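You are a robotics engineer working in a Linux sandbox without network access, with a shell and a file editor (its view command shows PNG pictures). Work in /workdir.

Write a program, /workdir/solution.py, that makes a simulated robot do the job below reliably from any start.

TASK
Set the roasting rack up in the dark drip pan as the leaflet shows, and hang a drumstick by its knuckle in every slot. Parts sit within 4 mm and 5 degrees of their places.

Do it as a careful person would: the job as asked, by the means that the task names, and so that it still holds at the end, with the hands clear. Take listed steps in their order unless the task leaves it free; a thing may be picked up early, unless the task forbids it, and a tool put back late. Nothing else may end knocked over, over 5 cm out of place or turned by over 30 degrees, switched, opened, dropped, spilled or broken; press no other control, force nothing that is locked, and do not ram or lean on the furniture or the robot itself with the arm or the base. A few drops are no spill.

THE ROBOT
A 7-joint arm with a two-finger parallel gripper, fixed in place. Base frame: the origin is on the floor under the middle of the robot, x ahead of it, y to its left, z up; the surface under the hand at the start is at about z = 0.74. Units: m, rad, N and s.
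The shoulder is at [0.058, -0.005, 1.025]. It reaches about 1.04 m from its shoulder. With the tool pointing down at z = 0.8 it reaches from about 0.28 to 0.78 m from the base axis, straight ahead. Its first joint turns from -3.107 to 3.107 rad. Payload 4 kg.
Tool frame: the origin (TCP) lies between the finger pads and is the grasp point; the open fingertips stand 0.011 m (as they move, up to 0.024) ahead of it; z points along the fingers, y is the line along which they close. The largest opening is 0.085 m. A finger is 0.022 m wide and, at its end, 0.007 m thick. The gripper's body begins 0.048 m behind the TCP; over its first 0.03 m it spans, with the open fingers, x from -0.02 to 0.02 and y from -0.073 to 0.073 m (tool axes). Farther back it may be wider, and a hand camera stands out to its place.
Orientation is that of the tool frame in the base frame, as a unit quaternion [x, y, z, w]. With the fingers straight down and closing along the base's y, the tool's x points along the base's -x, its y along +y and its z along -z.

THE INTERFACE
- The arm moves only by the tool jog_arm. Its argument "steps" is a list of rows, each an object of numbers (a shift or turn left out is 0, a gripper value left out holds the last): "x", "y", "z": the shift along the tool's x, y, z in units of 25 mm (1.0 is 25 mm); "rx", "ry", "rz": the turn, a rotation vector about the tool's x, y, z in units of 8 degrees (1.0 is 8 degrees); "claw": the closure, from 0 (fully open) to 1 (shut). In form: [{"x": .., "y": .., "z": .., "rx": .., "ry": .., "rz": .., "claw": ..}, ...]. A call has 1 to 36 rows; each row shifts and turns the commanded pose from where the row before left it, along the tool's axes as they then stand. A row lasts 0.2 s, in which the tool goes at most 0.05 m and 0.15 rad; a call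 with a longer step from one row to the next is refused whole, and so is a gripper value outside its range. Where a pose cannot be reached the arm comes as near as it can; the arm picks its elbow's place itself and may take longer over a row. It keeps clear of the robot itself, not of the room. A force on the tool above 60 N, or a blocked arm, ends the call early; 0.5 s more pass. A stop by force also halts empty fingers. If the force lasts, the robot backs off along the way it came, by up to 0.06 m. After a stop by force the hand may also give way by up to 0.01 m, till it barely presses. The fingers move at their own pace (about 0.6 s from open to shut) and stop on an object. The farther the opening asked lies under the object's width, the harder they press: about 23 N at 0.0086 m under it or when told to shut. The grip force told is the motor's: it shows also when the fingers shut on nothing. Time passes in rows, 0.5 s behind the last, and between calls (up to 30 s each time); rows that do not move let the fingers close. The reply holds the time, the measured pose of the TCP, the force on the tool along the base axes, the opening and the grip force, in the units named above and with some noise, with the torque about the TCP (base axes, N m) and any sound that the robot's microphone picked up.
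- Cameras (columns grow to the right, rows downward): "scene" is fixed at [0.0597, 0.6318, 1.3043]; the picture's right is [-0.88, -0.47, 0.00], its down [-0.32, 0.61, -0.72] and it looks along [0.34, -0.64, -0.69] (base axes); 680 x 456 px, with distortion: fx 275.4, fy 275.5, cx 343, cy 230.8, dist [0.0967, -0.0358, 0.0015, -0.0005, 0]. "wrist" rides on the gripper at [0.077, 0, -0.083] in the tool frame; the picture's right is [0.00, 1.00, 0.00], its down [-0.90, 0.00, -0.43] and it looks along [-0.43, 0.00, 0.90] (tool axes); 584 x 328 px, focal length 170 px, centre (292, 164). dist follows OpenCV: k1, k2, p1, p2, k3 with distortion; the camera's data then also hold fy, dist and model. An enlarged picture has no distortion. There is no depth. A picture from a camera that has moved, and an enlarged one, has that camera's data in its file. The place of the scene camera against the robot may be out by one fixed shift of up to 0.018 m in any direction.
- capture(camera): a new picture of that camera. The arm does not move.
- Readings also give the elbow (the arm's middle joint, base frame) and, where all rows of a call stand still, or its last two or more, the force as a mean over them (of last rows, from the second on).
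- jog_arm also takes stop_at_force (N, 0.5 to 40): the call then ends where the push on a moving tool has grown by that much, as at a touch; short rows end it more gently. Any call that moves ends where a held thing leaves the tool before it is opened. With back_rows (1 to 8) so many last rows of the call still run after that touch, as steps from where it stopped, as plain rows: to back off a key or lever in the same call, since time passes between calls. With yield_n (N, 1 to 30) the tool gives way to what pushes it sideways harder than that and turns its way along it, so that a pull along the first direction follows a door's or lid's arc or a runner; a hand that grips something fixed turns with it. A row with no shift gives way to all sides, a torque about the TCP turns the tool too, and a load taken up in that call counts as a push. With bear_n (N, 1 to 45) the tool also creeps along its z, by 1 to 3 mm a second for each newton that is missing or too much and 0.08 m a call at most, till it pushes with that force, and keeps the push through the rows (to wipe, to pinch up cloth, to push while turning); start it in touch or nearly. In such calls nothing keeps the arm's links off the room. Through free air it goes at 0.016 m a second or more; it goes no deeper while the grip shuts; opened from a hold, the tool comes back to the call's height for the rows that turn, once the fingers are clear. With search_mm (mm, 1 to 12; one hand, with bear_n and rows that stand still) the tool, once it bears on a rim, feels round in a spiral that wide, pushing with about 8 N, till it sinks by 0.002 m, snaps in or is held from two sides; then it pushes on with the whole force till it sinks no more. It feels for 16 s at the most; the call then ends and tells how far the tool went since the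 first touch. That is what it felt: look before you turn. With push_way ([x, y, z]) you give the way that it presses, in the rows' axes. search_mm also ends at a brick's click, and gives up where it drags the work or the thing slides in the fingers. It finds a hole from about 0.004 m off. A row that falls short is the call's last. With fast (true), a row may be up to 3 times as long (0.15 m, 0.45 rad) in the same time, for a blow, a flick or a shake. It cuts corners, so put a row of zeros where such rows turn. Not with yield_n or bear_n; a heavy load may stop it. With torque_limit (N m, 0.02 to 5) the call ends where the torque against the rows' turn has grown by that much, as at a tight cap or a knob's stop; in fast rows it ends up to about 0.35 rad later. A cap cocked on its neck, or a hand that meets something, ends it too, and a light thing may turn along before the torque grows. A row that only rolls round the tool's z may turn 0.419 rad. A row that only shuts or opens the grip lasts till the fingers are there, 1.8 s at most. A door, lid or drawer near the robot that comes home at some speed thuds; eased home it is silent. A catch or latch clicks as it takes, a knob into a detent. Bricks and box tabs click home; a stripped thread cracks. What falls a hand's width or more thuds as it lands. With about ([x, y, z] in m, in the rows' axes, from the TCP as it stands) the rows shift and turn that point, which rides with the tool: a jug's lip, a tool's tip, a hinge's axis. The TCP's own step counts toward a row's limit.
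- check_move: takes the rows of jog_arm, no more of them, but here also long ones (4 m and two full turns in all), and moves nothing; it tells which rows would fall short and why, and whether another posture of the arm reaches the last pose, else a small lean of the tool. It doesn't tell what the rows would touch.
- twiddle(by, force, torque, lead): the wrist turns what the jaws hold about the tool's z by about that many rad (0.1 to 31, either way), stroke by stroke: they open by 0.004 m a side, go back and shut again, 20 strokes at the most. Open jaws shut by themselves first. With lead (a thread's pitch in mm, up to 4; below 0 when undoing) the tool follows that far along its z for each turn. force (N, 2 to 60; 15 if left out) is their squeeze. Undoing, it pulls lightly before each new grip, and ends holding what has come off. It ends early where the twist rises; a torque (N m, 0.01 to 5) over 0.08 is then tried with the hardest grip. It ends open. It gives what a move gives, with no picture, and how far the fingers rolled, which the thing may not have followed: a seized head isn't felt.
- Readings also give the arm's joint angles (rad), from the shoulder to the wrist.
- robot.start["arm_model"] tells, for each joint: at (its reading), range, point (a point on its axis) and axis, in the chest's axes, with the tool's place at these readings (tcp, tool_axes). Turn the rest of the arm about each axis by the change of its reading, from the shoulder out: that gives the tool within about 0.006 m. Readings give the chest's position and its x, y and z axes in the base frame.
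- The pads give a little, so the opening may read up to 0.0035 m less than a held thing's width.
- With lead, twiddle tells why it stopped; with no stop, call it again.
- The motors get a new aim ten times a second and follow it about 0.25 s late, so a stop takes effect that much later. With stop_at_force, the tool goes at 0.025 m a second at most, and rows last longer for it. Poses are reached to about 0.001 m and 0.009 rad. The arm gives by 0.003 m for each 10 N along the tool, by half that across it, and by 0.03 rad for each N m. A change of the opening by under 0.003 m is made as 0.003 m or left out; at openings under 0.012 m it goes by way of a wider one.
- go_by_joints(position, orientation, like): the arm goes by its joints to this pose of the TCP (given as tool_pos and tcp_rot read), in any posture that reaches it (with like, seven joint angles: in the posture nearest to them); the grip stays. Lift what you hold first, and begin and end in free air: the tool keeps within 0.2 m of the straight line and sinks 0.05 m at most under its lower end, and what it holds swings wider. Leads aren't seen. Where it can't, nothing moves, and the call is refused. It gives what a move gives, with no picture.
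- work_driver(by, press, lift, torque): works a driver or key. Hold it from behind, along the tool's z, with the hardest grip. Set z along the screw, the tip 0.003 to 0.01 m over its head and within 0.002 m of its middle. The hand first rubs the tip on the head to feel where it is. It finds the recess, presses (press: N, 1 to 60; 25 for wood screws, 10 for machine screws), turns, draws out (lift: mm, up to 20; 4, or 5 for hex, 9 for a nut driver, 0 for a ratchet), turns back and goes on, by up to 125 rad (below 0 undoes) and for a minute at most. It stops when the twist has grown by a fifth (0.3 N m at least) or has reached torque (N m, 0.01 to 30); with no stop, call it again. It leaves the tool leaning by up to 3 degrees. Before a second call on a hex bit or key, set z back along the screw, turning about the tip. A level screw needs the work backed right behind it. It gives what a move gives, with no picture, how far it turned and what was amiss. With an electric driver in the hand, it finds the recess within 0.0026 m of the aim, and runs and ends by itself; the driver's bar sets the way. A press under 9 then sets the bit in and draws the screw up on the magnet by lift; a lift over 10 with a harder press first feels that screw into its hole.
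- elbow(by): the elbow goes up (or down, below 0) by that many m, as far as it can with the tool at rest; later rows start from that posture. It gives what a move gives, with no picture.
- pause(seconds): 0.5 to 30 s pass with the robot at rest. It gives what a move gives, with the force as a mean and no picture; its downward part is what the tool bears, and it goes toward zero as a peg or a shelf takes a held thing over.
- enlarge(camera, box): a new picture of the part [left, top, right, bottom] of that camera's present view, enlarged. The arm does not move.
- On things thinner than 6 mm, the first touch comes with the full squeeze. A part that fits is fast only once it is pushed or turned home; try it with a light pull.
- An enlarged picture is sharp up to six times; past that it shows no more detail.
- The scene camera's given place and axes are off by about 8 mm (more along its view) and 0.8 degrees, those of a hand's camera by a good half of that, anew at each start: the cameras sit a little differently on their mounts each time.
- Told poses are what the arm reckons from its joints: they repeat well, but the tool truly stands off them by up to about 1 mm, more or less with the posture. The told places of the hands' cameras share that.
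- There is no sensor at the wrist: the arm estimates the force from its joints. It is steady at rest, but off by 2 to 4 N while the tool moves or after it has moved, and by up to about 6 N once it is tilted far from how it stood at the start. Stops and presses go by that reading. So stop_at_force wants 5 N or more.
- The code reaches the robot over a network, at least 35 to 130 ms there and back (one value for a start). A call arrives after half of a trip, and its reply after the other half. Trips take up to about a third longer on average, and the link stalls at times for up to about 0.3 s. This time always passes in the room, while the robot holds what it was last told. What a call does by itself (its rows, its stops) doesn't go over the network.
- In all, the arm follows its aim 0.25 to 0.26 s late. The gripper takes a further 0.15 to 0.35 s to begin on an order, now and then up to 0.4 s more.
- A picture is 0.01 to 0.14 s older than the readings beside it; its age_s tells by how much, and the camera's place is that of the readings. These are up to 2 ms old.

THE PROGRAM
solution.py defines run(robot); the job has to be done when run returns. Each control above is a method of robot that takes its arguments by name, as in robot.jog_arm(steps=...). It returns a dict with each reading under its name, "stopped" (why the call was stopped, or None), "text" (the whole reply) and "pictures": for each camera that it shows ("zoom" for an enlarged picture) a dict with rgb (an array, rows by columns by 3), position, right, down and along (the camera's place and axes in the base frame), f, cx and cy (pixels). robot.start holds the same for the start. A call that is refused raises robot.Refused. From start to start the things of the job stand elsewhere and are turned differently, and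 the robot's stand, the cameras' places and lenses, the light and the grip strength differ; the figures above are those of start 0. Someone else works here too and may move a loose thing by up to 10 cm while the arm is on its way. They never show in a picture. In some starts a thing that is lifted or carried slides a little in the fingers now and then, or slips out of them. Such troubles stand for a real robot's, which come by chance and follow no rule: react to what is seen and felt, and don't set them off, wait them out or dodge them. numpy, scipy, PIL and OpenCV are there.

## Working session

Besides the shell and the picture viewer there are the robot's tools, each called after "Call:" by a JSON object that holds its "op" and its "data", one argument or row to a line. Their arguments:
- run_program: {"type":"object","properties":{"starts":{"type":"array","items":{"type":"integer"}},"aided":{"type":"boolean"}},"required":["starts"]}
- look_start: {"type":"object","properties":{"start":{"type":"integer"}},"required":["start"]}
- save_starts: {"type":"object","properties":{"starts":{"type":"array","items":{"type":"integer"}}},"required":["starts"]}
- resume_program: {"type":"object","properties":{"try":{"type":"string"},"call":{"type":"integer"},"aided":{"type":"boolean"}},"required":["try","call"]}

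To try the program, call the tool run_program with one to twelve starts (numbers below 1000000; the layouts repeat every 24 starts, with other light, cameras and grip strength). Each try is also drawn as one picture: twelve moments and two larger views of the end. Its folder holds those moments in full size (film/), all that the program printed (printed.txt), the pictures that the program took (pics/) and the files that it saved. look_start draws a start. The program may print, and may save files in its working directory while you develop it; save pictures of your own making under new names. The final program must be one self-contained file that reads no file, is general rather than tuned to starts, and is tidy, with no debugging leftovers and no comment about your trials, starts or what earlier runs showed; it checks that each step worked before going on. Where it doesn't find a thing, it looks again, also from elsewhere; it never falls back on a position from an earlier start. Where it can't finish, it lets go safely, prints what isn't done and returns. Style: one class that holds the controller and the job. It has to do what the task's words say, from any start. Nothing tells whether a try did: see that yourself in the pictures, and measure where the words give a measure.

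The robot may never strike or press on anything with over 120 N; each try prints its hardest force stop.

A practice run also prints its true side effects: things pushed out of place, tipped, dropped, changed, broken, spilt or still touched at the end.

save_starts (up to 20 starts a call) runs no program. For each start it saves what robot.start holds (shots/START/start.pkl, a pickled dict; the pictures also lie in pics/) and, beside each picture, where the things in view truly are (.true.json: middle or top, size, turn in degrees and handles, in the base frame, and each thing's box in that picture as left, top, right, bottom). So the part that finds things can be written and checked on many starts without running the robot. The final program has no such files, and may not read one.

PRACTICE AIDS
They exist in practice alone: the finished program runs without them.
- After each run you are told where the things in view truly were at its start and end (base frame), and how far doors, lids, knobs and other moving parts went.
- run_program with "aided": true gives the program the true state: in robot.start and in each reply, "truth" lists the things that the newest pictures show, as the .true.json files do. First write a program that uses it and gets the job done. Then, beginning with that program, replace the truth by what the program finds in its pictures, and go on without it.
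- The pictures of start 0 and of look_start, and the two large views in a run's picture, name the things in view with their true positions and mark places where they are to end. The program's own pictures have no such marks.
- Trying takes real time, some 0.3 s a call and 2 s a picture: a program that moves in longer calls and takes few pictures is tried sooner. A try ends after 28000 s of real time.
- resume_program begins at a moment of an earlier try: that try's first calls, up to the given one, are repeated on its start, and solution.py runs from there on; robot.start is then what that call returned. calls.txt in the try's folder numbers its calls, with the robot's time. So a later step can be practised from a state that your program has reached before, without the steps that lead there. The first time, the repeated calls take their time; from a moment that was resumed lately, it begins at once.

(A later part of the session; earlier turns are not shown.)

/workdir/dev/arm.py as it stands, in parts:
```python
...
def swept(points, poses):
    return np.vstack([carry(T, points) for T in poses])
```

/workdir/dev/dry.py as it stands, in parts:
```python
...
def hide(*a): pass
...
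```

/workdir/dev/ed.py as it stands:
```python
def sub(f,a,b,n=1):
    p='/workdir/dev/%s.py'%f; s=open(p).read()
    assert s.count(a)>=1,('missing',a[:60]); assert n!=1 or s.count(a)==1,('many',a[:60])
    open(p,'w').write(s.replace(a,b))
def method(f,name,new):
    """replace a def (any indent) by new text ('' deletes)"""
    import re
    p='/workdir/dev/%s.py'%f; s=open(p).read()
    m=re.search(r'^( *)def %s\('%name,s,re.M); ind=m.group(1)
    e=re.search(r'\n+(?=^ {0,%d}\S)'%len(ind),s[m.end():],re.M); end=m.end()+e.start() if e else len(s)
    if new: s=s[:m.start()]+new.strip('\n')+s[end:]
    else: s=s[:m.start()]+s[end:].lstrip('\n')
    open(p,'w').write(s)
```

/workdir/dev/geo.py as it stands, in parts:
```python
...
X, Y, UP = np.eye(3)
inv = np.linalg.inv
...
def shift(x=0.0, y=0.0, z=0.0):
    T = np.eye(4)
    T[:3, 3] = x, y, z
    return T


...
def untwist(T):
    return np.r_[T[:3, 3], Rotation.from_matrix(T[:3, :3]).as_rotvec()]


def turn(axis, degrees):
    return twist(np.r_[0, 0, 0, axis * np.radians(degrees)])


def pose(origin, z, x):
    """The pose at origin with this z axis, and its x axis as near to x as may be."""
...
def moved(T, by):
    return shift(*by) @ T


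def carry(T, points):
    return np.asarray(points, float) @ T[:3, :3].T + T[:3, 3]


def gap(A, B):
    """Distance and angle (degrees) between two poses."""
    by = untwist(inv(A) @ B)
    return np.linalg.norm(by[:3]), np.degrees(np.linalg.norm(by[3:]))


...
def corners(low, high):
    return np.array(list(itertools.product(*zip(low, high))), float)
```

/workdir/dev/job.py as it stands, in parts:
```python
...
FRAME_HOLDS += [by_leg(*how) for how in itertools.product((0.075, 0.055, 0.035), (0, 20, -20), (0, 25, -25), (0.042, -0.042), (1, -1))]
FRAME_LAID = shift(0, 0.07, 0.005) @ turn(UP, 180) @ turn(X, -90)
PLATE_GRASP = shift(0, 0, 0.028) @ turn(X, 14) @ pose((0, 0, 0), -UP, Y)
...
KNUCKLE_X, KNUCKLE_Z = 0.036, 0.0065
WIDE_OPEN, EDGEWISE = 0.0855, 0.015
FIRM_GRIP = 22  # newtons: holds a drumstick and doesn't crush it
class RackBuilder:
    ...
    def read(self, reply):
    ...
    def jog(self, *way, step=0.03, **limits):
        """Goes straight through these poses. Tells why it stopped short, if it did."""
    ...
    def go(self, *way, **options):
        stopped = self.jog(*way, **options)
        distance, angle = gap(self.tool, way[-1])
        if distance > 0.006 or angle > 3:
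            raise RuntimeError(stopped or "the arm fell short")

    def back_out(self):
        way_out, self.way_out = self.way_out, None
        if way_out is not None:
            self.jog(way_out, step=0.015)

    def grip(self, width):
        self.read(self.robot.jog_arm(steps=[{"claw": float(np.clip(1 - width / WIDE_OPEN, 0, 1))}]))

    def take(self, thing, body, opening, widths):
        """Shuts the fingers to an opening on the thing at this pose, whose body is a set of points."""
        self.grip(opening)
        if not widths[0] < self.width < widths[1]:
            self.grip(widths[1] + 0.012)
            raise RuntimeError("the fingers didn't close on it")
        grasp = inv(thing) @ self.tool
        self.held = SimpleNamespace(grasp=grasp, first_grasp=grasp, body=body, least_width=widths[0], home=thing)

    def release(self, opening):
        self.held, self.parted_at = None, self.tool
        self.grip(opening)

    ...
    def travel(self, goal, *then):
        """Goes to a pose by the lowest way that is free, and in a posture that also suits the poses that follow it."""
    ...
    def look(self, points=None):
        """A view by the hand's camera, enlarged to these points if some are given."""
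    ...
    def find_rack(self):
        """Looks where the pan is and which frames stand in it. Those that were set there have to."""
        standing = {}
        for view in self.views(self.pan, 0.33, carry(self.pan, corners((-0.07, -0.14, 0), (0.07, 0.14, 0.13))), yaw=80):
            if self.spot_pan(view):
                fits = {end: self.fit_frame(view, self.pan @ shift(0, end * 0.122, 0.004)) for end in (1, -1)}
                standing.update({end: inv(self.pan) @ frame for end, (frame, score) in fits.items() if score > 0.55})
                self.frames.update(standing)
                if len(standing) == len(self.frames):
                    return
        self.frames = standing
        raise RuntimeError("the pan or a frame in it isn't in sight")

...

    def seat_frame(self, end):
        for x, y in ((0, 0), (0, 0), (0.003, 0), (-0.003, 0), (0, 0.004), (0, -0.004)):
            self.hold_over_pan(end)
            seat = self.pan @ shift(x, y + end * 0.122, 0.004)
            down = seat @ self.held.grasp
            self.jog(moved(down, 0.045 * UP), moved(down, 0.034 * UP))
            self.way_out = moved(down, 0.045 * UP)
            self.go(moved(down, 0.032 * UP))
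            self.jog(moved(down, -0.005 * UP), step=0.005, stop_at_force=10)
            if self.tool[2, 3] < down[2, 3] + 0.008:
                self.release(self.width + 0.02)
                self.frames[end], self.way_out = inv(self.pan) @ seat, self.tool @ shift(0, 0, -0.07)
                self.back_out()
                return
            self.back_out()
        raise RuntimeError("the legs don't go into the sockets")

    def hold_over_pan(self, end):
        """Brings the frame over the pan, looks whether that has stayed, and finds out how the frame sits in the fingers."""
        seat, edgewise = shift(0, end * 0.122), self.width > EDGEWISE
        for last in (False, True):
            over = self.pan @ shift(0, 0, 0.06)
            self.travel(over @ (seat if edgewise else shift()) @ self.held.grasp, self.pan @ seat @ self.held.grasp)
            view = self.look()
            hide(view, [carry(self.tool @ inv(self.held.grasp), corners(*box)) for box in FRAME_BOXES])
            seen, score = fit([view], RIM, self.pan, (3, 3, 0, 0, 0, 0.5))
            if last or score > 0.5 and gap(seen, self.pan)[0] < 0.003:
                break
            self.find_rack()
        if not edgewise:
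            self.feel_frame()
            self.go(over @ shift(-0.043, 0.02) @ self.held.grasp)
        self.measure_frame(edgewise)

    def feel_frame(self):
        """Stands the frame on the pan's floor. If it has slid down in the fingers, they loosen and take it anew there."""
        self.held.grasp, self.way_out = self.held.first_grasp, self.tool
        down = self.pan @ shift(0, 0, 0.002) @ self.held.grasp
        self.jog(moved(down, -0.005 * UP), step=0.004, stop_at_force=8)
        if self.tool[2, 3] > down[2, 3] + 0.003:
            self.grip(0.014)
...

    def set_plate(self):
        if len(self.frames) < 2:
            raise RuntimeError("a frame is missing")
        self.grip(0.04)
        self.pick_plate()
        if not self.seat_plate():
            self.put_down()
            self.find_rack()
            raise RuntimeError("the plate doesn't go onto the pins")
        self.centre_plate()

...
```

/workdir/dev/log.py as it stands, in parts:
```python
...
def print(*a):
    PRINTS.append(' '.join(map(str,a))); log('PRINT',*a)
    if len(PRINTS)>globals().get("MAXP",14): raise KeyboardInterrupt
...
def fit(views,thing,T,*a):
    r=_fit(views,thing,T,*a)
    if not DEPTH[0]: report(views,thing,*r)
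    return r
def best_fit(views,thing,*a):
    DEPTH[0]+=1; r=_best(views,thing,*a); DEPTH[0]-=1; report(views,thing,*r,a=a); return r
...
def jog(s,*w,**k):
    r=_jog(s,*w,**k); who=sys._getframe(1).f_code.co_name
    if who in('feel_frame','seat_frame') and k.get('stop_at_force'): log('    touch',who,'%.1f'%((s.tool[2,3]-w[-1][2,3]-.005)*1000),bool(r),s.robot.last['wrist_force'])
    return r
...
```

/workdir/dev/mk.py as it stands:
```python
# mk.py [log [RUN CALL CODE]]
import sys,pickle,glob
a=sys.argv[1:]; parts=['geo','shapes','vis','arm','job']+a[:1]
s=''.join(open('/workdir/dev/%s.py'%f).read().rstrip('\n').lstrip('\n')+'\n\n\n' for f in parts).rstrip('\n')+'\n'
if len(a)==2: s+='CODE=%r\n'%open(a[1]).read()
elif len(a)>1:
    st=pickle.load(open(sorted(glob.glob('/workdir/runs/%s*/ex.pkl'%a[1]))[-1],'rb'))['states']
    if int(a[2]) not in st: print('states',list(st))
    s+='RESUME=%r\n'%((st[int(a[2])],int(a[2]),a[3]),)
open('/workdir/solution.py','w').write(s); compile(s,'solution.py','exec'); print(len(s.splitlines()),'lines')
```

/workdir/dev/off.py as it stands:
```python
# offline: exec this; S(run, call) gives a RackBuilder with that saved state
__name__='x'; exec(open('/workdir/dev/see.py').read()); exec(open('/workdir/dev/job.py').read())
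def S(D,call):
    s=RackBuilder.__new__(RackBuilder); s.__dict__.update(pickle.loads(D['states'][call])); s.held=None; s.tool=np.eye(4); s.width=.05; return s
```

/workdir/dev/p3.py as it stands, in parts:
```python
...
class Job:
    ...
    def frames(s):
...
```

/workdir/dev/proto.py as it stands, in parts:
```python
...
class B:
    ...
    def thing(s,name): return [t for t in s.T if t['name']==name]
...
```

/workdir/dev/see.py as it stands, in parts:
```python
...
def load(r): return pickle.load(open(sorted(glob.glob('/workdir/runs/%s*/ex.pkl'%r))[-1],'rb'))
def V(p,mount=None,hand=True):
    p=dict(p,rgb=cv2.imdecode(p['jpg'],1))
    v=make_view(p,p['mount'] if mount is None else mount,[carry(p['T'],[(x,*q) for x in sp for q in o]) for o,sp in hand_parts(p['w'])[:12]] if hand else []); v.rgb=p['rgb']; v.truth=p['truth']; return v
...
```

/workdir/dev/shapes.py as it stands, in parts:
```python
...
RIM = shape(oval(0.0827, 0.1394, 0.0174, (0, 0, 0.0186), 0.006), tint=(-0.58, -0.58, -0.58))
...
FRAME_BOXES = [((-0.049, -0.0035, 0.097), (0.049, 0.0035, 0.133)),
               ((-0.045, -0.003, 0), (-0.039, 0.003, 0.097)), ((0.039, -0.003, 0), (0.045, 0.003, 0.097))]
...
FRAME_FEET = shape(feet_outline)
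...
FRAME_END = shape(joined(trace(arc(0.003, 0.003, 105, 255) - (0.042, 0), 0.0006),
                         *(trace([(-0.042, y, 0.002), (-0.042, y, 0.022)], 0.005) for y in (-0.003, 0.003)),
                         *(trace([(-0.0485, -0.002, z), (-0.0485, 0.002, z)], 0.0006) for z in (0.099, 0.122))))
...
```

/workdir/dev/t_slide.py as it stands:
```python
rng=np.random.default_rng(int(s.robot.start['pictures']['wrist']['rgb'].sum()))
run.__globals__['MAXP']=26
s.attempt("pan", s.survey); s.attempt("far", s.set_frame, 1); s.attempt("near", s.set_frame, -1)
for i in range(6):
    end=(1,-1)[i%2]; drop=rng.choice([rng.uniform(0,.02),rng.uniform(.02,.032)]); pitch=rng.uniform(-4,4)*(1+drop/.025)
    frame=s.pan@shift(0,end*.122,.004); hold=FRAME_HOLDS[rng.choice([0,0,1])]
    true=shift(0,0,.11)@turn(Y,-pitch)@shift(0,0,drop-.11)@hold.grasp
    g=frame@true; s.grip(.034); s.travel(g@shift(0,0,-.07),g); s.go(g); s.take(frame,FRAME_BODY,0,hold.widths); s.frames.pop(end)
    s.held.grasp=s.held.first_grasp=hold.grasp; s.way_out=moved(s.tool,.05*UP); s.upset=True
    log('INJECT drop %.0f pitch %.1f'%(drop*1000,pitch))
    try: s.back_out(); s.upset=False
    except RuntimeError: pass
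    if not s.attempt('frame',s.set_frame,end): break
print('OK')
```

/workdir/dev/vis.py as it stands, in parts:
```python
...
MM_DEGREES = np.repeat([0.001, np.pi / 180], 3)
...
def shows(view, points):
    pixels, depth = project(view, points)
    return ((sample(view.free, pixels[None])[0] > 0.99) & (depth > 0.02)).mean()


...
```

View /workdir/m1.png

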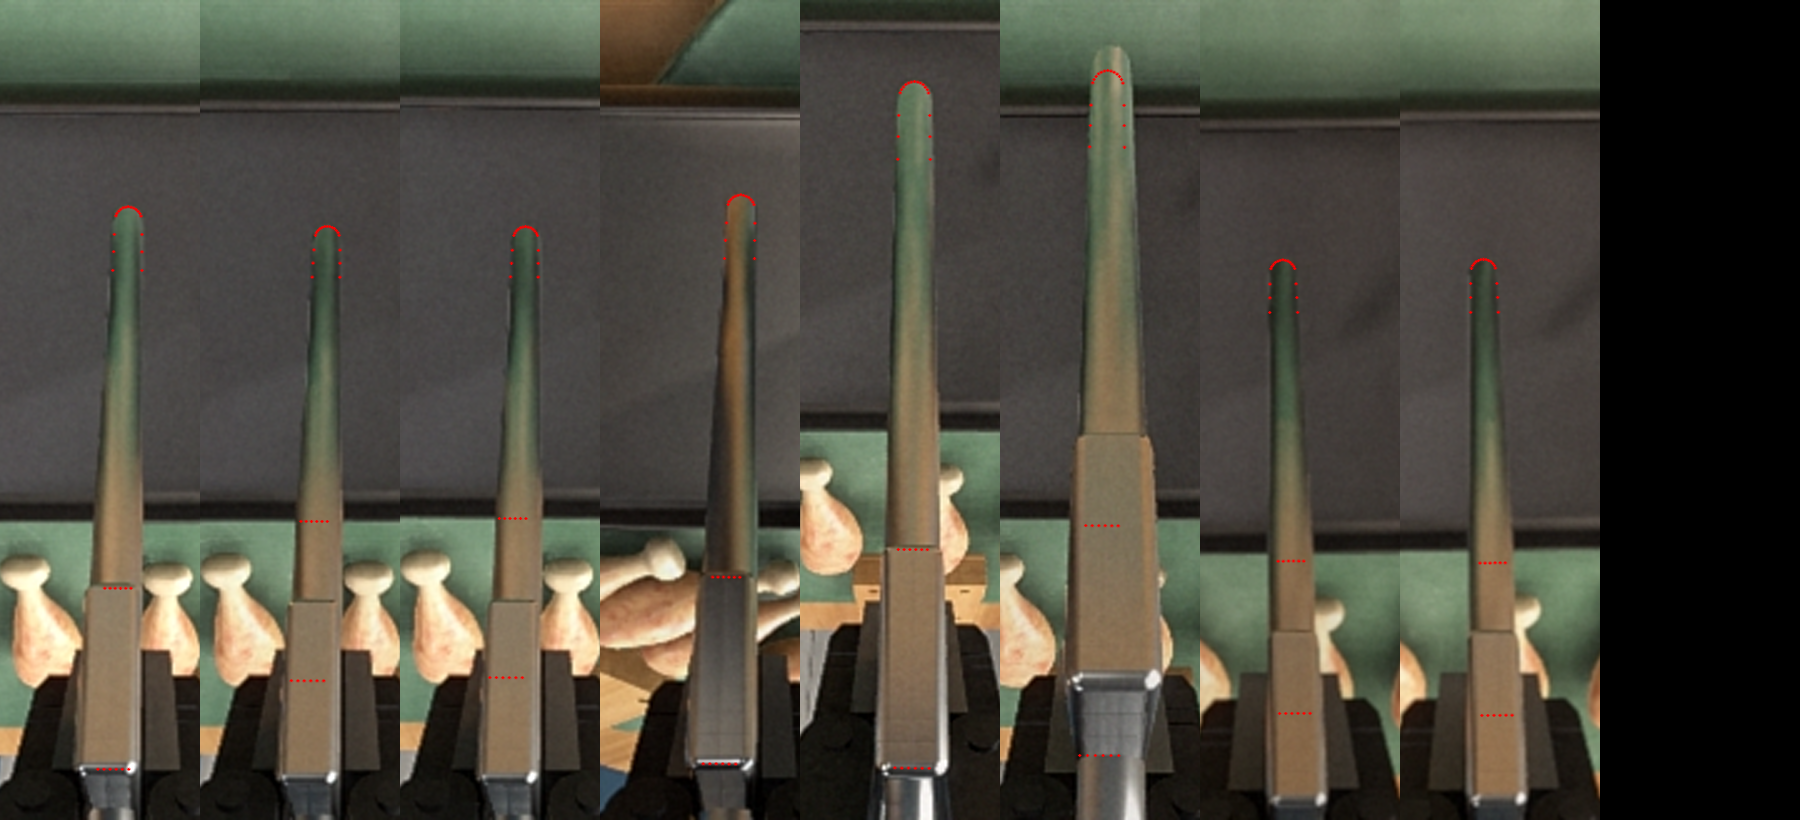

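```bash
cd /workdir && python dev/fm0.py && cat > dev/fm3.py <<'E'
exec(open('/workdir/dev/off.py').read())
A=pickle.load(open('/workdir/dev/fm.pkl','rb'))
rows=[]
for n,k,p,frame,T in A:
    if n.startswith('041'): continue
    v=V(p,hand=False)
    slid=[frame@shift(0,0,.11-drop)@turn(Y,pitch)@shift(0,0,-.11) for drop in (0,.003) for pitch in np.arange(-4.5,5,1.5)]
    F,s=best_fit([v],FRAME_END,slid,(1.5,.5,1,.2,1,0),(.003,.002,.001,.0007))
    e=untwist(inv(T)@F)/MM_DEGREES; d=untwist(shift(0,0,-.11)@inv(frame)@F@shift(0,0,.11))/MM_DEGREES; td=untwist(shift(0,0,-.11)@inv(frame)@T@shift(0,0,.11))/MM_DEGREES
    rows.append((s,n,k,e,d,td))
for s,n,k,e,d,td in sorted(rows,key=lambda r:-r[0]):
    bad=abs(e[0])>3.5 or abs(e[2])>5
    if bad and s>.6 or not bad and (s<.8 or abs(d[4])>3 or abs(d[0])>3): print('BAD ' if bad else 'ok  ',n,k,'%.2f'%s,'err',e[[0,2,4]].round(1),'est',d[[0,2,4]].round(1),'true',td[[0,2,4]].round(0))
E
python dev/fm3.py
```

```text
181
ok   040_start101 16 0.94 err [ 1.6 -0.6  0.8] est [ 3.  -1.1  0.8] true [-0. -0. -0.]
ok   039_start82 11 0.94 err [ 1.  -1.2 -0.1] est [ 0.5 -3.8 -3.1] true [-0. -3. -3.]
ok   040_start81 11 0.87 err [ 1.   0.2 -0.3] est [ 0.2 -0.1 -3.3] true [-0. -0. -3.]
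ok   021_start4 24 0.86 err [0.2 0.2 0.3] est [-0.4 -2.5 -3.7] true [-1. -3. -4.]
ok   040_start101 19 0.86 err [ 1.1  1.6 -1.6] est [-2.1 -4.6  3.4] true [-0. -6.  5.]
BAD  040_start101 22 0.86 err [-8.6 19.   5.3] est [ 1.6 -0.6  5.3] true [  0. -19.   0.]
BAD  040_start96 19 0.85 err [-10.5  21.8   4.2] est [-1.5 -0.8  5.2] true [  1. -22.   1.]
BAD  025_start25 31 0.84 err [ 5.4 -2.2 -2.5] est [ 1.6 -1.8  0.5] true [1. 1. 3.]
ok   021_start0 14 0.84 err [ 0.8  0.2 -0.1] est [-0.2 -1.9 -4.1] true [-1. -2. -4.]
BAD  040_start100 30 0.84 err [-8.7 23.5  3.2] est [-2.7  2.2  3.2] true [ -0. -21.  -0.]
BAD  040_start96 21 0.82 err [-9.1 16.5  6.7] est [ 4.2 -2.6  2.7] true [  1. -19.  -4.]
BAD  040_start96 22 0.82 err [-10.8  24.8   9.2] est [ 3.6 -4.8 -0.8] true [  1. -29. -10.]
ok   021_start0 10 0.82 err [ 0.7  0.9 -0.9] est [-1.4 -0.1 -3.9] true [-0. -1. -3.]
BAD  040_start96 20 0.81 err [-9.7 25.1  7.8] est [ 1.9 -3.1 -2.2] true [  1. -28. -10.]
BAD  039_start81 16 0.80 err [-11.6  30.8   7.8] est [ 0.  -3.6  2.8] true [ -1. -34.  -5.]
BAD  040_start81 20 0.80 err [-9.  21.2  4.2] est [-1.1 -0.3  2.2] true [  0. -21.  -2.]
BAD  040_start96 23 0.79 err [-8.3 19.6  4.9] est [ 0.  -3.   0.9] true [  0. -22.  -4.]
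BAD  040_start97 23 0.79 err [-1.1  5.2 -0.8] est [-2.5 -3.5 -1.8] true [ 0. -9. -1.]
ok   018_start7 15 0.79 err [ 2.6 -0.4  0.1] est [1.9 0.3 0.1] true [-1.  1.  0.]
ok   024_start30 14 0.79 err [ 0.7 -1.4  0.2] est [ 0.4 -1.5  0.2] true [-1. -0.  0.]
BAD  040_start100 32 0.78 err [-5.4 20.8  3.6] est [-2.1 -4.7 -5.4] true [ -0. -25.  -9.]
ok   040_start104 23 0.77 err [ 0.7 -1.4  1.3] est [ 2.9 -3.4  0.3] true [-0. -2. -1.]
ok   026_start27 16 0.77 err [ 0.4 -0.6  0.5] est [ 1.1 -0.2  0.5] true [-0.  0. -0.]
BAD  040_start81 21 0.76 err [-6.9 14.   1.2] est [-3.5 -3.2  4.2] true [  0. -17.   3.]
BAD  040_start97 21 0.76 err [-11.3  28.1   8.8] est [ 2.2 -0.5  0.8] true [  0. -28.  -8.]
ok   026_start30 35 0.75 err [ 1.2 -1.3  0.3] est [ 2.2 -1.6 -1.7] true [ 0. -0. -2.]
BAD  040_start81 25 0.75 err [-6.2 15.1  4.9] est [ 2.7 -4.3 -0.1] true [  1. -19.  -5.]
BAD  040_start81 24 0.75 err [-2.5  7.5  0.2] est [-2.9 -3.3  1.2] true [ -1. -11.   1.]
BAD  040_start97 24 0.74 err [-15.   29.5   6.5] est [-3.5 -3.2  3.5] true [  0. -32.  -3.]
BAD  040_start97 22 0.72 err [-7.3 18.   1.5] est [-3.9 -3.1  4.5] true [ -0. -21.   3.]
BAD  040_start104 26 0.71 err [ 0.4 25.2 -0.7] est [-2.5 -2.6 -3.7] true [ -0. -28.  -3.]
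BAD  040_start100 31 0.71 err [-4.4  9.5  1.3] est [-1.7  0.3  5.3] true [-1. -9.  4.]
BAD  040_start104 22 0.70 err [-10.8  25.6   6.4] est [-1.  -1.4 -1.6] true [  1. -26.  -8.]
ok   025_start25 29 0.70 err [-0.6  0.5 -0.4] est [-1.1  1.6 -0.4] true [0. 1. 0.]
BAD  040_start97 19 0.69 err [-11.2  26.2   5.3] est [-1.2 -2.8  5.3] true [ -0. -28.   0.]
BAD  040_start104 21 0.67 err [-1.9  7.6  1.2] est [ 0.3 -0.3 -2.8] true [ 0. -8. -4.]
BAD  040_start104 20 0.67 err [-9.1 24.8  5.5] est [-0.7 -3.5 -2.5] true [  1. -28.  -8.]
BAD  040_start101 23 0.67 err [ 19.9  30.9 -10. ] est [ 3.4 -0.8 -3. ] true [ -1. -30.   7.]
BAD  040_start101 26 0.67 err [-5.7 14.2  3.4] est [ 1.4 -0.4  2.4] true [  1. -14.  -1.]
BAD  029_start35 16 0.66 err [ 9.4 29.9 -7. ] est [-4.1 -2.1 -6. ] true [ -1. -31.   1.]
BAD  040_start101 21 0.66 err [13.3 30.5 -7.9] est [ 2.1 -0.7  0.1] true [ -0. -30.   8.]
BAD  040_start104 19 0.65 err [-5.7 11.3  2.3] est [-1.3 -3.2  4.3] true [ -0. -14.   2.]
BAD  040_start81 23 0.63 err [-3.6 16.9  3.5] est [ 2.1 -3.9 -1.5] true [  0. -21.  -5.]
BAD  040_start101 20 0.63 err [ 5.4 27.8 -4.1] est [ 2.6 -3.5  5.9] true [  0. -31.  10.]
```

```bash
cd /workdir && python - <<'E'
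import sys,re; sys.path.insert(0,'/workdir/dev')
from ed import *
sub('job',"""        grasp = inv(thing) @ self.tool
        self.held = SimpleNamespace(grasp=grasp, first_grasp=grasp, body=body, least_width=widths[0], home=thing)""",
"""        self.held = SimpleNamespace(grasp=inv(thing) @ self.tool, body=body, least_width=widths[0], home=thing)""")
s=open('dev/job.py').read()
a=s.index('    def seat_frame'); b=s.index('    def set_plate')
s=s[:a]+'''    def seat_frame(self, end):
        """Lowers the held frame into its sockets. The height at which it stops tells whether it is in."""
        for tries, (x, y) in enumerate(((0, 0), (0, 0), (0.003, 0), (-0.003, 0), (0, 0.004), (0, -0.004))):
            self.hold_over_pan(end)
            if self.width > EDGEWISE:
                self.measure_frame(FRAME_FEET, TURNED_FRAMES, (3, 3, 0.3, 0.2, 0.2, 3))
            elif tries or self.measure_frame(FRAME_END, TIPPED_FRAMES, (1.5, 0.5, 1, 0.2, 1, 0)) < 0.72:
                self.level_frame()
                self.measure_frame(FRAME_END, SHIFTED_FRAMES, (2, 0.5, 0.7, 0.2, 0.5, 0))
            seat = self.pan @ shift(x, y + end * 0.122, SEAT)
            down = seat @ self.held.grasp
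            self.jog(moved(down, 0.068 * UP))
            self.way_out = self.tool
            self.go(moved(down, 0.062 * UP))
            self.jog(moved(down, -0.005 * UP), step=0.005, stop_at_force=10)
            height = self.tool[2, 3] - down[2, 3]
            if height < 0.008:
                self.release(self.width + 0.02)
                self.frames[end], self.way_out = inv(self.pan) @ seat, self.tool @ shift(0, 0, -0.07)
                self.back_out()
                return
            if height < 0.021:
                self.take_anew(down)
            self.back_out()
        raise RuntimeError("the legs don't go into the sockets")

    def hold_over_pan(self, end):
        """Brings the frame to where its feet show well, and looks whether the pan has stayed."""
        seat = shift(0, end * 0.122)
        over = shift(0, 0, 0.06) @ (seat if self.width > EDGEWISE else shift(-0.043, 0.02))
        for last in (False, True):
            self.travel(self.pan @ over @ self.held.grasp, self.pan @ seat @ self.held.grasp)
            view = self.look()
            hide(view, [carry(self.tool @ inv(self.held.grasp), corners(*box)) for box in FRAME_BOXES])
            seen, score = fit([view], RIM, self.pan, (3, 3, 0, 0, 0, 0.5))
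            if last or score > 0.5 and gap(seen, self.pan)[0] < 0.003:
                return
            self.find_rack()

    def level_frame(self):
        """Stands the frame on the pan's floor and takes it anew there, which undoes a slide in the fingers."""
        before, down = self.tool, self.pan @ shift(0, 0, SEAT) @ self.held.grasp
        self.go(moved(down, 0.056 * UP))
        self.way_out = self.tool
        self.jog(moved(down, -0.005 * UP), step=0.005, stop_at_force=8)
        self.take_anew(down)
        self.back_out()
        self.go(before)

    def take_anew(self, down):
        """Loosens the fingers, so that the frame settles on its feet between them, and shuts them at this pose."""
        self.grip(self.width + 0.007)
        self.jog(down, step=0.005, stop_at_force=8)
        self.grip(0)

    def measure_frame(self, thing, slides, spread):
        """Looks how the frame sits in the fingers, by a part of its outline. Gives the share of that which shows."""
        frame = self.tool @ inv(self.held.grasp)
        guesses, outline = [frame @ slide for slide in slides], thing.outline(UP)[0]
        view = self.look(swept(outline, guesses))
        view.free[2:-2, 2:-2] = 1
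        frame, score = best_fit([view], thing, guesses, spread, (0.003, 0.002, 0.001, 0.0007))
        if score > 0.45:
            self.held.grasp = inv(frame) @ self.tool
        return score

'''+s[b:]
s=s.replace('''FRAME_LAID =''','''TIPPED_FRAMES = [shift(0, 0, 0.11 - drop) @ turn(Y, pitch) @ shift(0, 0, -0.11) for drop in (0, 0.003) for pitch in np.arange(-4.5, 5, 1.5)]
SHIFTED_FRAMES = [shift(x) for x in np.arange(-0.024, 0.025, 0.002)]
TURNED_FRAMES = [shift(0.003 * x, 0.003 * y) @ turn(UP, 4 * yaw) for x in range(-2, 3) for y in range(-3, 4) for yaw in range(-2, 3)]
FRAME_LAID =''',1)
s=s.replace('end * 0.122, 0.004)','end * 0.122, SEAT)')
s=s.replace('''WIDE_OPEN, EDGEWISE = 0.0855, 0.015''','''WIDE_OPEN, EDGEWISE, SEAT = 0.0855, 0.015, 0.004''')
open('dev/job.py','w').write(s)
E
sed -i "s/who in('feel_frame','seat_frame')/who in('level_frame','take_anew','seat_frame')/" dev/log.py
sed -i "s/s.held.grasp=s.held.first_grasp=hold.grasp/s.held.grasp=hold.grasp/" dev/t_slide.py
python dev/mk.py log dev/t_slide.py; grep -n "SEAT)" dev/job.py | cut -c1-160
```

```text
1593 lines
338:                fits = {end: self.fit_frame(view, self.pan @ shift(0, end * 0.122, SEAT)) for end in (1, -1)}
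484:            places = frame @ turn(UP, yaw), self.pan @ (shift(0, end * 0.122, SEAT) if hold.merit else FRAME_LAID)
506:            seat = self.pan @ shift(x, y + end * 0.122, SEAT)
538:        before, down = self.tool, self.pan @ shift(0, 0, SEAT) @ self.held.grasp
643:        off = untwist(inv(self.pan @ PLATE_SEAT) @ (plate if plate[:3, 1] @ self.pan[:3, 1] > 0 else plate @ turn(UP, 180)))
```

Call:
{"op": "run_program", "data": {
  "starts": [81,101,104,99],
  "aided": true
}}

```text
start 81: the program ran to its end; ended at 744 s after 362 calls; force stops 0; side effects: none; picture: runs/042_start81/film.png
truly, at the start (base frame, m): dark drip pan middle [0.553, 0.233, 0.767], turned -45.0 degrees; steel leg frame middle [0.791, -0.024, 0.824], turned -45.0 degrees; steel leg frame middle [0.848, 0.033, 0.824], turned -45.0 degrees; slotted steel plate middle [0.234, 0.484, 0.764], turned 106.0 degrees; chicken drumstick middle [0.337, 0.293, 0.77], turned 48.0 degrees; chicken drumstick middle [0.393, 0.34, 0.77], turned 45.0 degrees; chicken drumstick middle [0.442, 0.391, 0.77], turned 40.0 degrees; chicken drumstick middle [0.501, 0.445, 0.77], turned 44.0 degrees; chicken drumstick middle [0.613, 0.017, 0.77], turned -140.0 degrees; chicken drumstick middle [0.657, 0.072, 0.77], turned -134.0 degrees; chicken drumstick middle [0.718, 0.122, 0.77], turned -136.0 degrees; chicken drumstick middle [0.768, 0.173, 0.77], turned -131.0 degrees; green cutting board middle [0.553, 0.233, 0.746], turned -45.0 degrees
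truly, at the end (base frame, m): dark drip pan middle [0.553, 0.234, 0.767], turned -45.0 degrees; steel leg frame middle [0.467, 0.149, 0.823], turned -45.0 degrees; steel leg frame middle [0.639, 0.32, 0.822], turned 135.0 degrees; slotted steel plate middle [0.235, 0.484, 0.764], turned 106.0 degrees; chicken drumstick middle [0.337, 0.293, 0.77], turned 48.0 degrees; chicken drumstick middle [0.393, 0.34, 0.77], turned 45.0 degrees; chicken drumstick middle [0.442, 0.391, 0.77], turned 40.0 degrees; chicken drumstick middle [0.501, 0.445, 0.77], turned 44.0 degrees; chicken drumstick middle [0.613, 0.017, 0.77], turned -140.0 degrees; chicken drumstick middle [0.657, 0.072, 0.77], turned -134.0 degrees; chicken drumstick middle [0.718, 0.122, 0.77], turned -136.0 degrees; chicken drumstick middle [0.768, 0.173, 0.77], turned -131.0 degrees; green cutting board middle [0.553, 0.233, 0.746], turned -45.0 degrees; frame stand middle [0.819, 0.005, 0.767], turned -45.0 degrees; drumstick rack leaflet middle [0.711, 0.543, 0.873], turned -47.0 degrees
frame: it slipped out of the fingers | frame: it slipped out of the fingers | frame: it lay badly and has been laid down anew | frame: it slipped out of the fingers | frame: it lay badly and has been laid down anew | OK

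start 101: the program ran to its end; ended at 315 s after 202 calls; force stops 0; side effects: none; picture: runs/042_start101/film.png
truly, at the start (base frame, m): dark drip pan middle [0.523, 0.24, 0.767], turned -46.0 degrees; steel leg frame middle [0.759, -0.019, 0.824], turned -46.0 degrees; steel leg frame middle [0.816, 0.036, 0.824], turned -46.0 degrees; slotted steel plate middle [0.245, 0.497, 0.764], turned -28.0 degrees; chicken drumstick middle [0.309, 0.302, 0.77], turned 47.0 degrees; chicken drumstick middle [0.365, 0.349, 0.77], turned 44.0 degrees; chicken drumstick middle [0.415, 0.399, 0.77], turned 40.0 degrees; chicken drumstick middle [0.474, 0.452, 0.77], turned 43.0 degrees; chicken drumstick middle [0.582, 0.023, 0.77], turned -140.0 degrees; chicken drumstick middle [0.626, 0.077, 0.77], turned -134.0 degrees; chicken drumstick middle [0.687, 0.127, 0.77], turned -136.0 degrees; chicken drumstick middle [0.737, 0.177, 0.77], turned -132.0 degrees; green cutting board middle [0.523, 0.24, 0.746], turned -46.0 degrees
truly, at the end (base frame, m): dark drip pan middle [0.522, 0.242, 0.767], turned -46.0 degrees; steel leg frame middle [0.436, 0.158, 0.823], turned -46.0 degrees; steel leg frame middle [0.609, 0.327, 0.822], turned -46.0 degrees; slotted steel plate middle [0.245, 0.497, 0.764], turned -28.0 degrees; chicken drumstick middle [0.309, 0.302, 0.77], turned 47.0 degrees; chicken drumstick middle [0.365, 0.349, 0.77], turned 44.0 degrees; chicken drumstick middle [0.415, 0.399, 0.77], turned 40.0 degrees; chicken drumstick middle [0.474, 0.452, 0.77], turned 43.0 degrees; chicken drumstick middle [0.582, 0.023, 0.77], turned -140.0 degrees; chicken drumstick middle [0.626, 0.077, 0.77], turned -134.0 degrees; chicken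 drumstick middle [0.687, 0.127, 0.77], turned -136.0 degrees; chicken drumstick middle [0.737, 0.177, 0.77], turned -132.0 degrees; green cutting board middle [0.523, 0.24, 0.746], turned -46.0 degrees; frame stand middle [0.788, 0.01, 0.767], turned -46.0 degrees; drumstick rack leaflet middle [0.808, 0.433, 0.873], turned -40.0 degrees
OK

start 104: the program ran to its end; ended at 293 s after 187 calls; force stops 0; side effects: none; picture: runs/042_start104/film.png
truly, at the start (base frame, m): dark drip pan middle [0.447, 0.31, 0.767], turned -46.0 degrees; steel leg frame middle [0.682, 0.05, 0.824], turned -46.0 degrees; steel leg frame middle [0.739, 0.106, 0.824], turned -46.0 degrees; slotted steel plate middle [0.205, 0.562, 0.764], turned -46.0 degrees; chicken drumstick middle [0.233, 0.373, 0.77], turned 47.0 degrees; chicken drumstick middle [0.289, 0.42, 0.77], turned 44.0 degrees; chicken drumstick middle [0.34, 0.47, 0.77], turned 39.0 degrees; chicken drumstick middle [0.4, 0.523, 0.77], turned 43.0 degrees; chicken drumstick middle [0.505, 0.093, 0.77], turned -141.0 degrees; chicken drumstick middle [0.55, 0.147, 0.77], turned -135.0 degrees; chicken drumstick middle [0.611, 0.196, 0.77], turned -137.0 degrees; chicken drumstick middle [0.661, 0.247, 0.77], turned -132.0 degrees; green cutting board middle [0.447, 0.31, 0.746], turned -46.0 degrees
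truly, at the end (base frame, m): dark drip pan middle [0.447, 0.312, 0.767], turned -46.0 degrees; steel leg frame middle [0.36, 0.228, 0.823], turned -46.0 degrees; steel leg frame middle [0.534, 0.397, 0.822], turned -46.0 degrees; slotted steel plate middle [0.205, 0.562, 0.764], turned -46.0 degrees; chicken drumstick middle [0.233, 0.373, 0.77], turned 47.0 degrees; chicken drumstick middle [0.289, 0.42, 0.77], turned 44.0 degrees; chicken drumstick middle [0.34, 0.47, 0.77], turned 39.0 degrees; chicken drumstick middle [0.4, 0.523, 0.77], turned 43.0 degrees; chicken drumstick middle [0.505, 0.094, 0.77], turned -141.0 degrees; chicken drumstick middle [0.55, 0.147, 0.77], turned -135.0 degrees; chicken drumstick middle [0.611, 0.196, 0.77], turned -137.0 degrees; chicken drumstick middle [0.661, 0.247, 0.77], turned -132.0 degrees; green cutting board middle [0.447, 0.31, 0.746], turned -46.0 degrees; frame stand middle [0.712, 0.079, 0.767], turned -46.0 degrees; drumstick rack leaflet middle [0.619, 0.624, 0.873], turned -33.0 degrees
OK

start 99: the program ran to its end; ended at 123 s after 62 calls; force stops 0; side effects: none; picture: runs/042_start99/film.png
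truly, at the start (base frame, m): dark drip pan middle [0.549, 0.345, 0.767], turned -46.0 degrees; steel leg frame middle [0.783, 0.085, 0.824], turned -46.0 degrees; steel leg frame middle [0.841, 0.14, 0.824], turned -46.0 degrees; slotted steel plate middle [0.223, 0.649, 0.764], turned -52.0 degrees; chicken drumstick middle [0.334, 0.408, 0.77], turned 47.0 degrees; chicken drumstick middle [0.391, 0.455, 0.77], turned 44.0 degrees; chicken drumstick middle [0.441, 0.505, 0.77], turned 40.0 degrees; chicken drumstick middle [0.501, 0.558, 0.77], turned 43.0 degrees; chicken drumstick middle [0.606, 0.128, 0.77], turned -141.0 degrees; chicken drumstick middle [0.651, 0.182, 0.77], turned -135.0 degrees; chicken drumstick middle [0.712, 0.231, 0.77], turned -137.0 degrees; chicken drumstick middle [0.763, 0.281, 0.77], turned -132.0 degrees; frame stand middle [0.813, 0.114, 0.767], turned -46.0 degrees; green cutting board middle [0.549, 0.345, 0.746], turned -46.0 degrees
truly, at the end (base frame, m): dark drip pan middle [0.549, 0.345, 0.767], turned -46.0 degrees; steel leg frame middle [0.637, 0.43, 0.822], turned -46.0 degrees; steel leg frame middle [0.461, 0.261, 0.822], turned -46.0 degrees; slotted steel plate middle [0.223, 0.649, 0.764], turned -52.0 degrees; chicken drumstick middle [0.334, 0.408, 0.77], turned 47.0 degrees; chicken drumstick middle [0.391, 0.455, 0.77], turned 44.0 degrees; chicken drumstick middle [0.441, 0.505, 0.77], turned 40.0 degrees; chicken drumstick middle [0.501, 0.558, 0.77], turned 43.0 degrees; chicken drumstick middle [0.606, 0.128, 0.77], turned -141.0 degrees; chicken drumstick middle [0.651, 0.182, 0.77], turned -135.0 degrees; chicken drumstick middle [0.712, 0.231, 0.77], turned -137.0 degrees; chicken drumstick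 middle [0.763, 0.281, 0.77], turned -132.0 degrees; green cutting board middle [0.549, 0.345, 0.746], turned -46.0 degrees; frame stand middle [0.813, 0.114, 0.767], turned -46.0 degrees; drumstick rack leaflet middle [0.779, 0.631, 0.873], turned -46.0 degrees
Traceback (most recent call last):
  File "solution.py", line 1579, in run
    elif 'CODE' in globals(): s.__init__(Proxy(robot)); exec(CODE,dict(globals(),s=s))
                                                        ~~~~^^^^^^^^^^^^^^^^^^^^^^^^^^
  File "<string>", line 8, in <module>
  File "solution.py", line 819, in travel
    raise RuntimeError("there is no free way")
RuntimeError: there is no free way
```

```bash
cd /workdir && for d in runs/042_*; do echo "== $d"; grep -E "INJECT|touch|measure_frame|PRINT|MOVED|hold " $d/log.txt | awk '/INJECT/{printf "\n%s: ", $0;next} /measure_frame/{printf "m%s ",$5;next} /touch/{printf "%s=%s ",substr($2,1,4),$3;next} {sub(/^ +/,""); sub(/Trouble with/,""); printf "<%s> ",substr($0,1,50)}' | cut -c1-420; echo; done
```

```text
== runs/042_start101
<hold 0 [351.  70.   5.]> m0.90 seat=0.8 <hold 0 [351. -12.   5.]> m0.94 seat=1.4 
INJECT drop 4 pitch 4.2: m0.90 seat=2.2 
INJECT drop 31 pitch 8.9: m0.55 leve=29.8 take=-5.5 m0.97 seat=-0.0 
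INJECT drop 30 pitch 6.7: m0.69 leve=36.5 take=-5.0 m0.75 seat=1.3 
INJECT drop 13 pitch 0.1: m0.74 seat=41.2 leve=13.6 take=-5.2 m1.00 seat=-1.1 
INJECT drop 30 pitch 5.6: m0.54 leve=32.8 take=-4.9 m0.97 seat=-0.4 
INJECT drop 28 pitch 7.9: m0.61 leve=30.8 take=-5.1 m0.83 seat=0.7 <PRINT OK> 

== runs/042_start104
<hold 0 [350.  70.   5.]> m0.89 seat=-0.7 <hold 0 [350. -10.   5.]> m0.89 seat=1.2 
INJECT drop 9 pitch 1.4: m0.63 leve=9.6 take=-4.5 m0.89 seat=-0.3 
INJECT drop 30 pitch -6.6: m0.71 leve=29.9 take=-4.8 m0.94 seat=-0.7 
INJECT drop 5 pitch -4.0: m0.87 seat=1.2 
INJECT drop 27 pitch -7.4: m0.57 leve=30.8 take=-4.4 m0.92 seat=1.3 
INJECT drop 1 pitch -1.0: m0.77 seat=1.6 
INJECT drop 10 pitch 4.7: m0.65 leve=7.2 take=-5.5 m0.79 seat=-0.2 <PRINT OK> 

== runs/042_start81
<hold 0 [350.  69.   5.]> m0.85 seat=1.3 <hold 0 [350. -13.   5.]> m0.90 seat=-1.7 
INJECT drop 22 pitch 1.8: m0.61 leve=20.1 take=-5.2 m0.77 seat=1.0 
INJECT drop 23 pitch -1.5: m0.72 leve=22.5 take=-4.6 m0.81 seat=-0.1 
INJECT drop 11 pitch 2.5: <PRINT  frame: it slipped out of the fingers> <MOVED steel leg frame [0.521, 0.225, 0.767] -105.0> <hold 26 [41.  3. 17.]> m0.81 seat=0.6 
INJECT drop 26 pitch 7.6: m0.49 leve=28.0 take=-5.1 m0.90 <PRINT  frame: it slipped out of the fingers> <MOVED steel leg frame [0.424, 0.147, 0.769] -45.0 > <hold 54 [-30. -96.  44.]> <PRINT  frame: it lay badly and has been laid down > <MOVED steel leg frame [0.557, 0.241, 0.759] -45.0 > <hold 10 [-4. 74.  5.]> m0.67 seat=0.7 
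INJECT drop 22 pitch -4.4: m0.74 seat=46.4 leve=19.4 take=-5.0 m0.97 seat=-0.7 
INJECT drop 7 pitch 1.0: m0.94 <PRINT  frame: it slipped out of the fingers> <hold 48 [-25. -96.  42.]> <PRINT  frame: it lay badly and has been laid down > <hold 10 [ 0. 74.  5.]> m0.79 seat=0.5 <PRINT OK> 

== runs/042_start99
<hold 4 [350. -10.   5.]> m0.83 seat=-0.5 <hold 1 [350.  69.   5.]> m0.87 seat=1.3 
```

```bash
cd /workdir; for n in 75 82 80 77 78 79 83; do echo "== $n $(tail -1 runs/039_start$n/log.txt)"; grep -E "^hang|DROP|PRINT|MOVED|pick " runs/039_start$n/log.txt | awk '/^hang/{h=$2$3; next} /pick /{p=$0; sub(/^ +pick /,"",p); next} /MOVED/{if($0~/drumstick/){sub(/^ +MOVED chicken drumstick/,""); printf " mv%s",$0}; next} /DROP/{sub(/^ +/,""); printf "\n%s %s",h,$0; next} {sub(/PRINT Trouble with a [a-z]*:/,""); printf " |%s",$0}' | sed 's/  */ /g' | cut -c1-330; echo; done
```

```text
== 75 END t=3709 calls=1807 pics=868 real=3374 cpu=495

[1.0,0.084] DROP at [57. 78. 72.] lean 73
[1.0,0.028] DROP at [119. 50. 160.] lean 76 | (drop) mv [0.743, 0.362, 0.766] 6.0 105
[1.0,0.028] DROP at [207. -38. 117.] lean 14 | (drop)
[1.0,0.028] DROP at [210. -37. 116.] lean 14 | (drop)
[1.0,-0.028] DROP at [121. -29. 102.] lean 76 | (drop) mv [0.59, 0.23, 0.775] -116.0 87 | it lay badly and has to be laid down anew | no drumstick is in reach | no drumstick is in reach | no drumstick is in reach | no drumstick is in reach | no drumstick is in reach | the fingers didn't close on it | no drumstick is in reach | n

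== 82 END t=4833 calls=2028 pics=932 real=4117 cpu=684

[-1.0,0.084] DROP at [-202. 114. 184.] lean 10 | (drop)
[-1.0,0.084] DROP at [-98. 74. 72.] lean 79 | (drop) mv [0.555, 0.394, 0.766] 118.0 105
[-1.0,0.084] DROP at [-156. 55. 129.] lean 43 | (drop) mv [0.474, 0.352, 0.771] 34.0 97
[-1.0,0.084] DROP at [-130. 79. 226.] lean 73 | (drop) mv [0.655, 0.447, 0.759] -153.0 97
[-1.0,0.084] DROP at [-59. 77. 69.] lean 75 | no drumstick is in reach | no drumstick is in reach | no drumstick is in reach | no drumstick is in reach | no drumstick is in reach | no drumstick is in reach | no drumstick is in reach | no drumstick is in reach | no drumstick is in reach | no drumstick is in reach | no drumstick i

== 80 END t=2167 calls=985 pics=354 real=1877 cpu=289
 |PRINT Trouble with the plate: it slipped out of the fingers
[-1.0,0.084] DROP at [-104. 72. 76.] lean 78 | (drop) mv [0.471, 0.521, 0.766] -88.0 105
[-1.0,0.084] DROP at [-207. 36. 131.] lean 10 | (drop) | it slipped out of the fingers | it lay badly and has to be laid down anew
[-1.0,-0.084] DROP at [-218. 111. 91.] lean 24 | (drop) mv [0.393, 0.501, 0.77] -121.0 96
[1.0,-0.028] DROP at [124. -28. 125.] lean 76 | (drop)
[1.0,-0.028] DROP at [198. -98. 103.] lean 11 | (drop) mv [0.493, 0.12, 0.77] -142.0 96 | it lay badly and has to be laid down anew |PRINT Done: the rack stands and eight drumsticks hang in it.

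== 77 END t=1046 calls=633 pics=192 real=1013 cpu=95

[1.0,0.028] DROP at [168. 28. 96.] lean 30 | (drop) mv [0.64, 0.173, 0.776] -151.0 84 | it lay badly and has to be laid down anew
[1.0,0.028] DROP at [209. 27. 94.] lean 13 | (drop) mv [0.664, 0.118, 0.77] -138.0 96
[1.0,0.028] DROP at [94. 25. 72.] lean 72 | it slid in the fingers | there is no free way
[1.0,0.028] DROP at [144. -6. 128.] lean 47 | (drop) mv [0.59, 0.175, 0.781] -158.0 75 | it lay badly and has to be laid down anew mv [0.718, 0.156, 0.77] -136.0 96 | it lay badly and has to be laid down anew |PRINT Done: the rack stands and eight drumsticks hang in it.

== 78 END t=1074 calls=664 pics=222 real=1019 cpu=115

[-1.0,0.028] DROP at [-119. 27. 87.] lean 77 | (drop) mv [0.38, 0.436, 0.777] 45.0 82 | it lay badly and has to be laid down anew
[1.0,0.028] DROP at [120. 25. 117.] lean 72 | (drop) mv [0.516, 0.293, 0.78] -136.0 78 | there is no free way
[1.0,-0.028] DROP at [201. -52. 103.] lean 8 | (drop) mv [0.508, 0.165, 0.77] -139.0 96 | it lay badly and has to be laid down anew
[1.0,-0.028] DROP at [185. -58. 99.] lean 24 | (drop) mv [0.525, 0.185, 0.77] -143.0 96
[1.0,-0.028] DROP at [120. -30. 111.] lean 73 | (drop) mv [0.48, 0.249, 0.778] -137.0 81 mv [0.455, 0.188, 0.774] -143.0 87 | it lay badly and has to be laid down anew mv [0.563, 0.186, 0.77] 163.0 96 |PRINT Done: the rack stands and eight drumsticks hang in it.

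== 79 END t=975 calls=622 pics=196 real=962 cpu=93

[1.0,0.028] DROP at [214. 37. 111.] lean 14 | (drop) mv [0.728, 0.198, 0.77] -138.0 96
[1.0,0.028] DROP at [111. 13. 108.] lean 63 | (drop) mv [0.644, 0.256, 0.779] -144.0 80 | there is no free way
[1.0,-0.028] DROP at [115. -33. 81.] lean 74 | (drop) mv [0.615, 0.229, 0.779] -135.0 80 | there is no free way mv [0.68, 0.159, 0.77] -140.0 96 |PRINT Done: the rack stands and eight drumsticks hang in it.

== 83 END t=1119 calls=662 pics=206 real=1026 cpu=106

[-1.0,-0.084] DROP at [-130. -100. 109.] lean 55 | (drop) mv [0.393, 0.343, 0.781] 46.0 75 | it lay badly and has to be laid down anew
[1.0,0.084] DROP at [119. 77. 110.] lean 73 | (drop) mv [0.673, 0.353, 0.779] -137.0 79 | it lay badly and has to be laid down anew mv [0.403, 0.497, 0.77] 45.0 96
[1.0,0.084] DROP at [144. 42. 140.] lean 27 | (drop) mv [0.656, 0.311, 0.775] -136.0 87 | it lay badly and has to be laid down anew mv [0.715, 0.255, 0.77] -140.0 96
[1.0,0.028] DROP at [117. 10. 104.] lean 57 | (drop) mv [0.628, 0.31, 0.78] -132.0 78 |PRINT Done: the rack stands and eight drumsticks hang in it.
```

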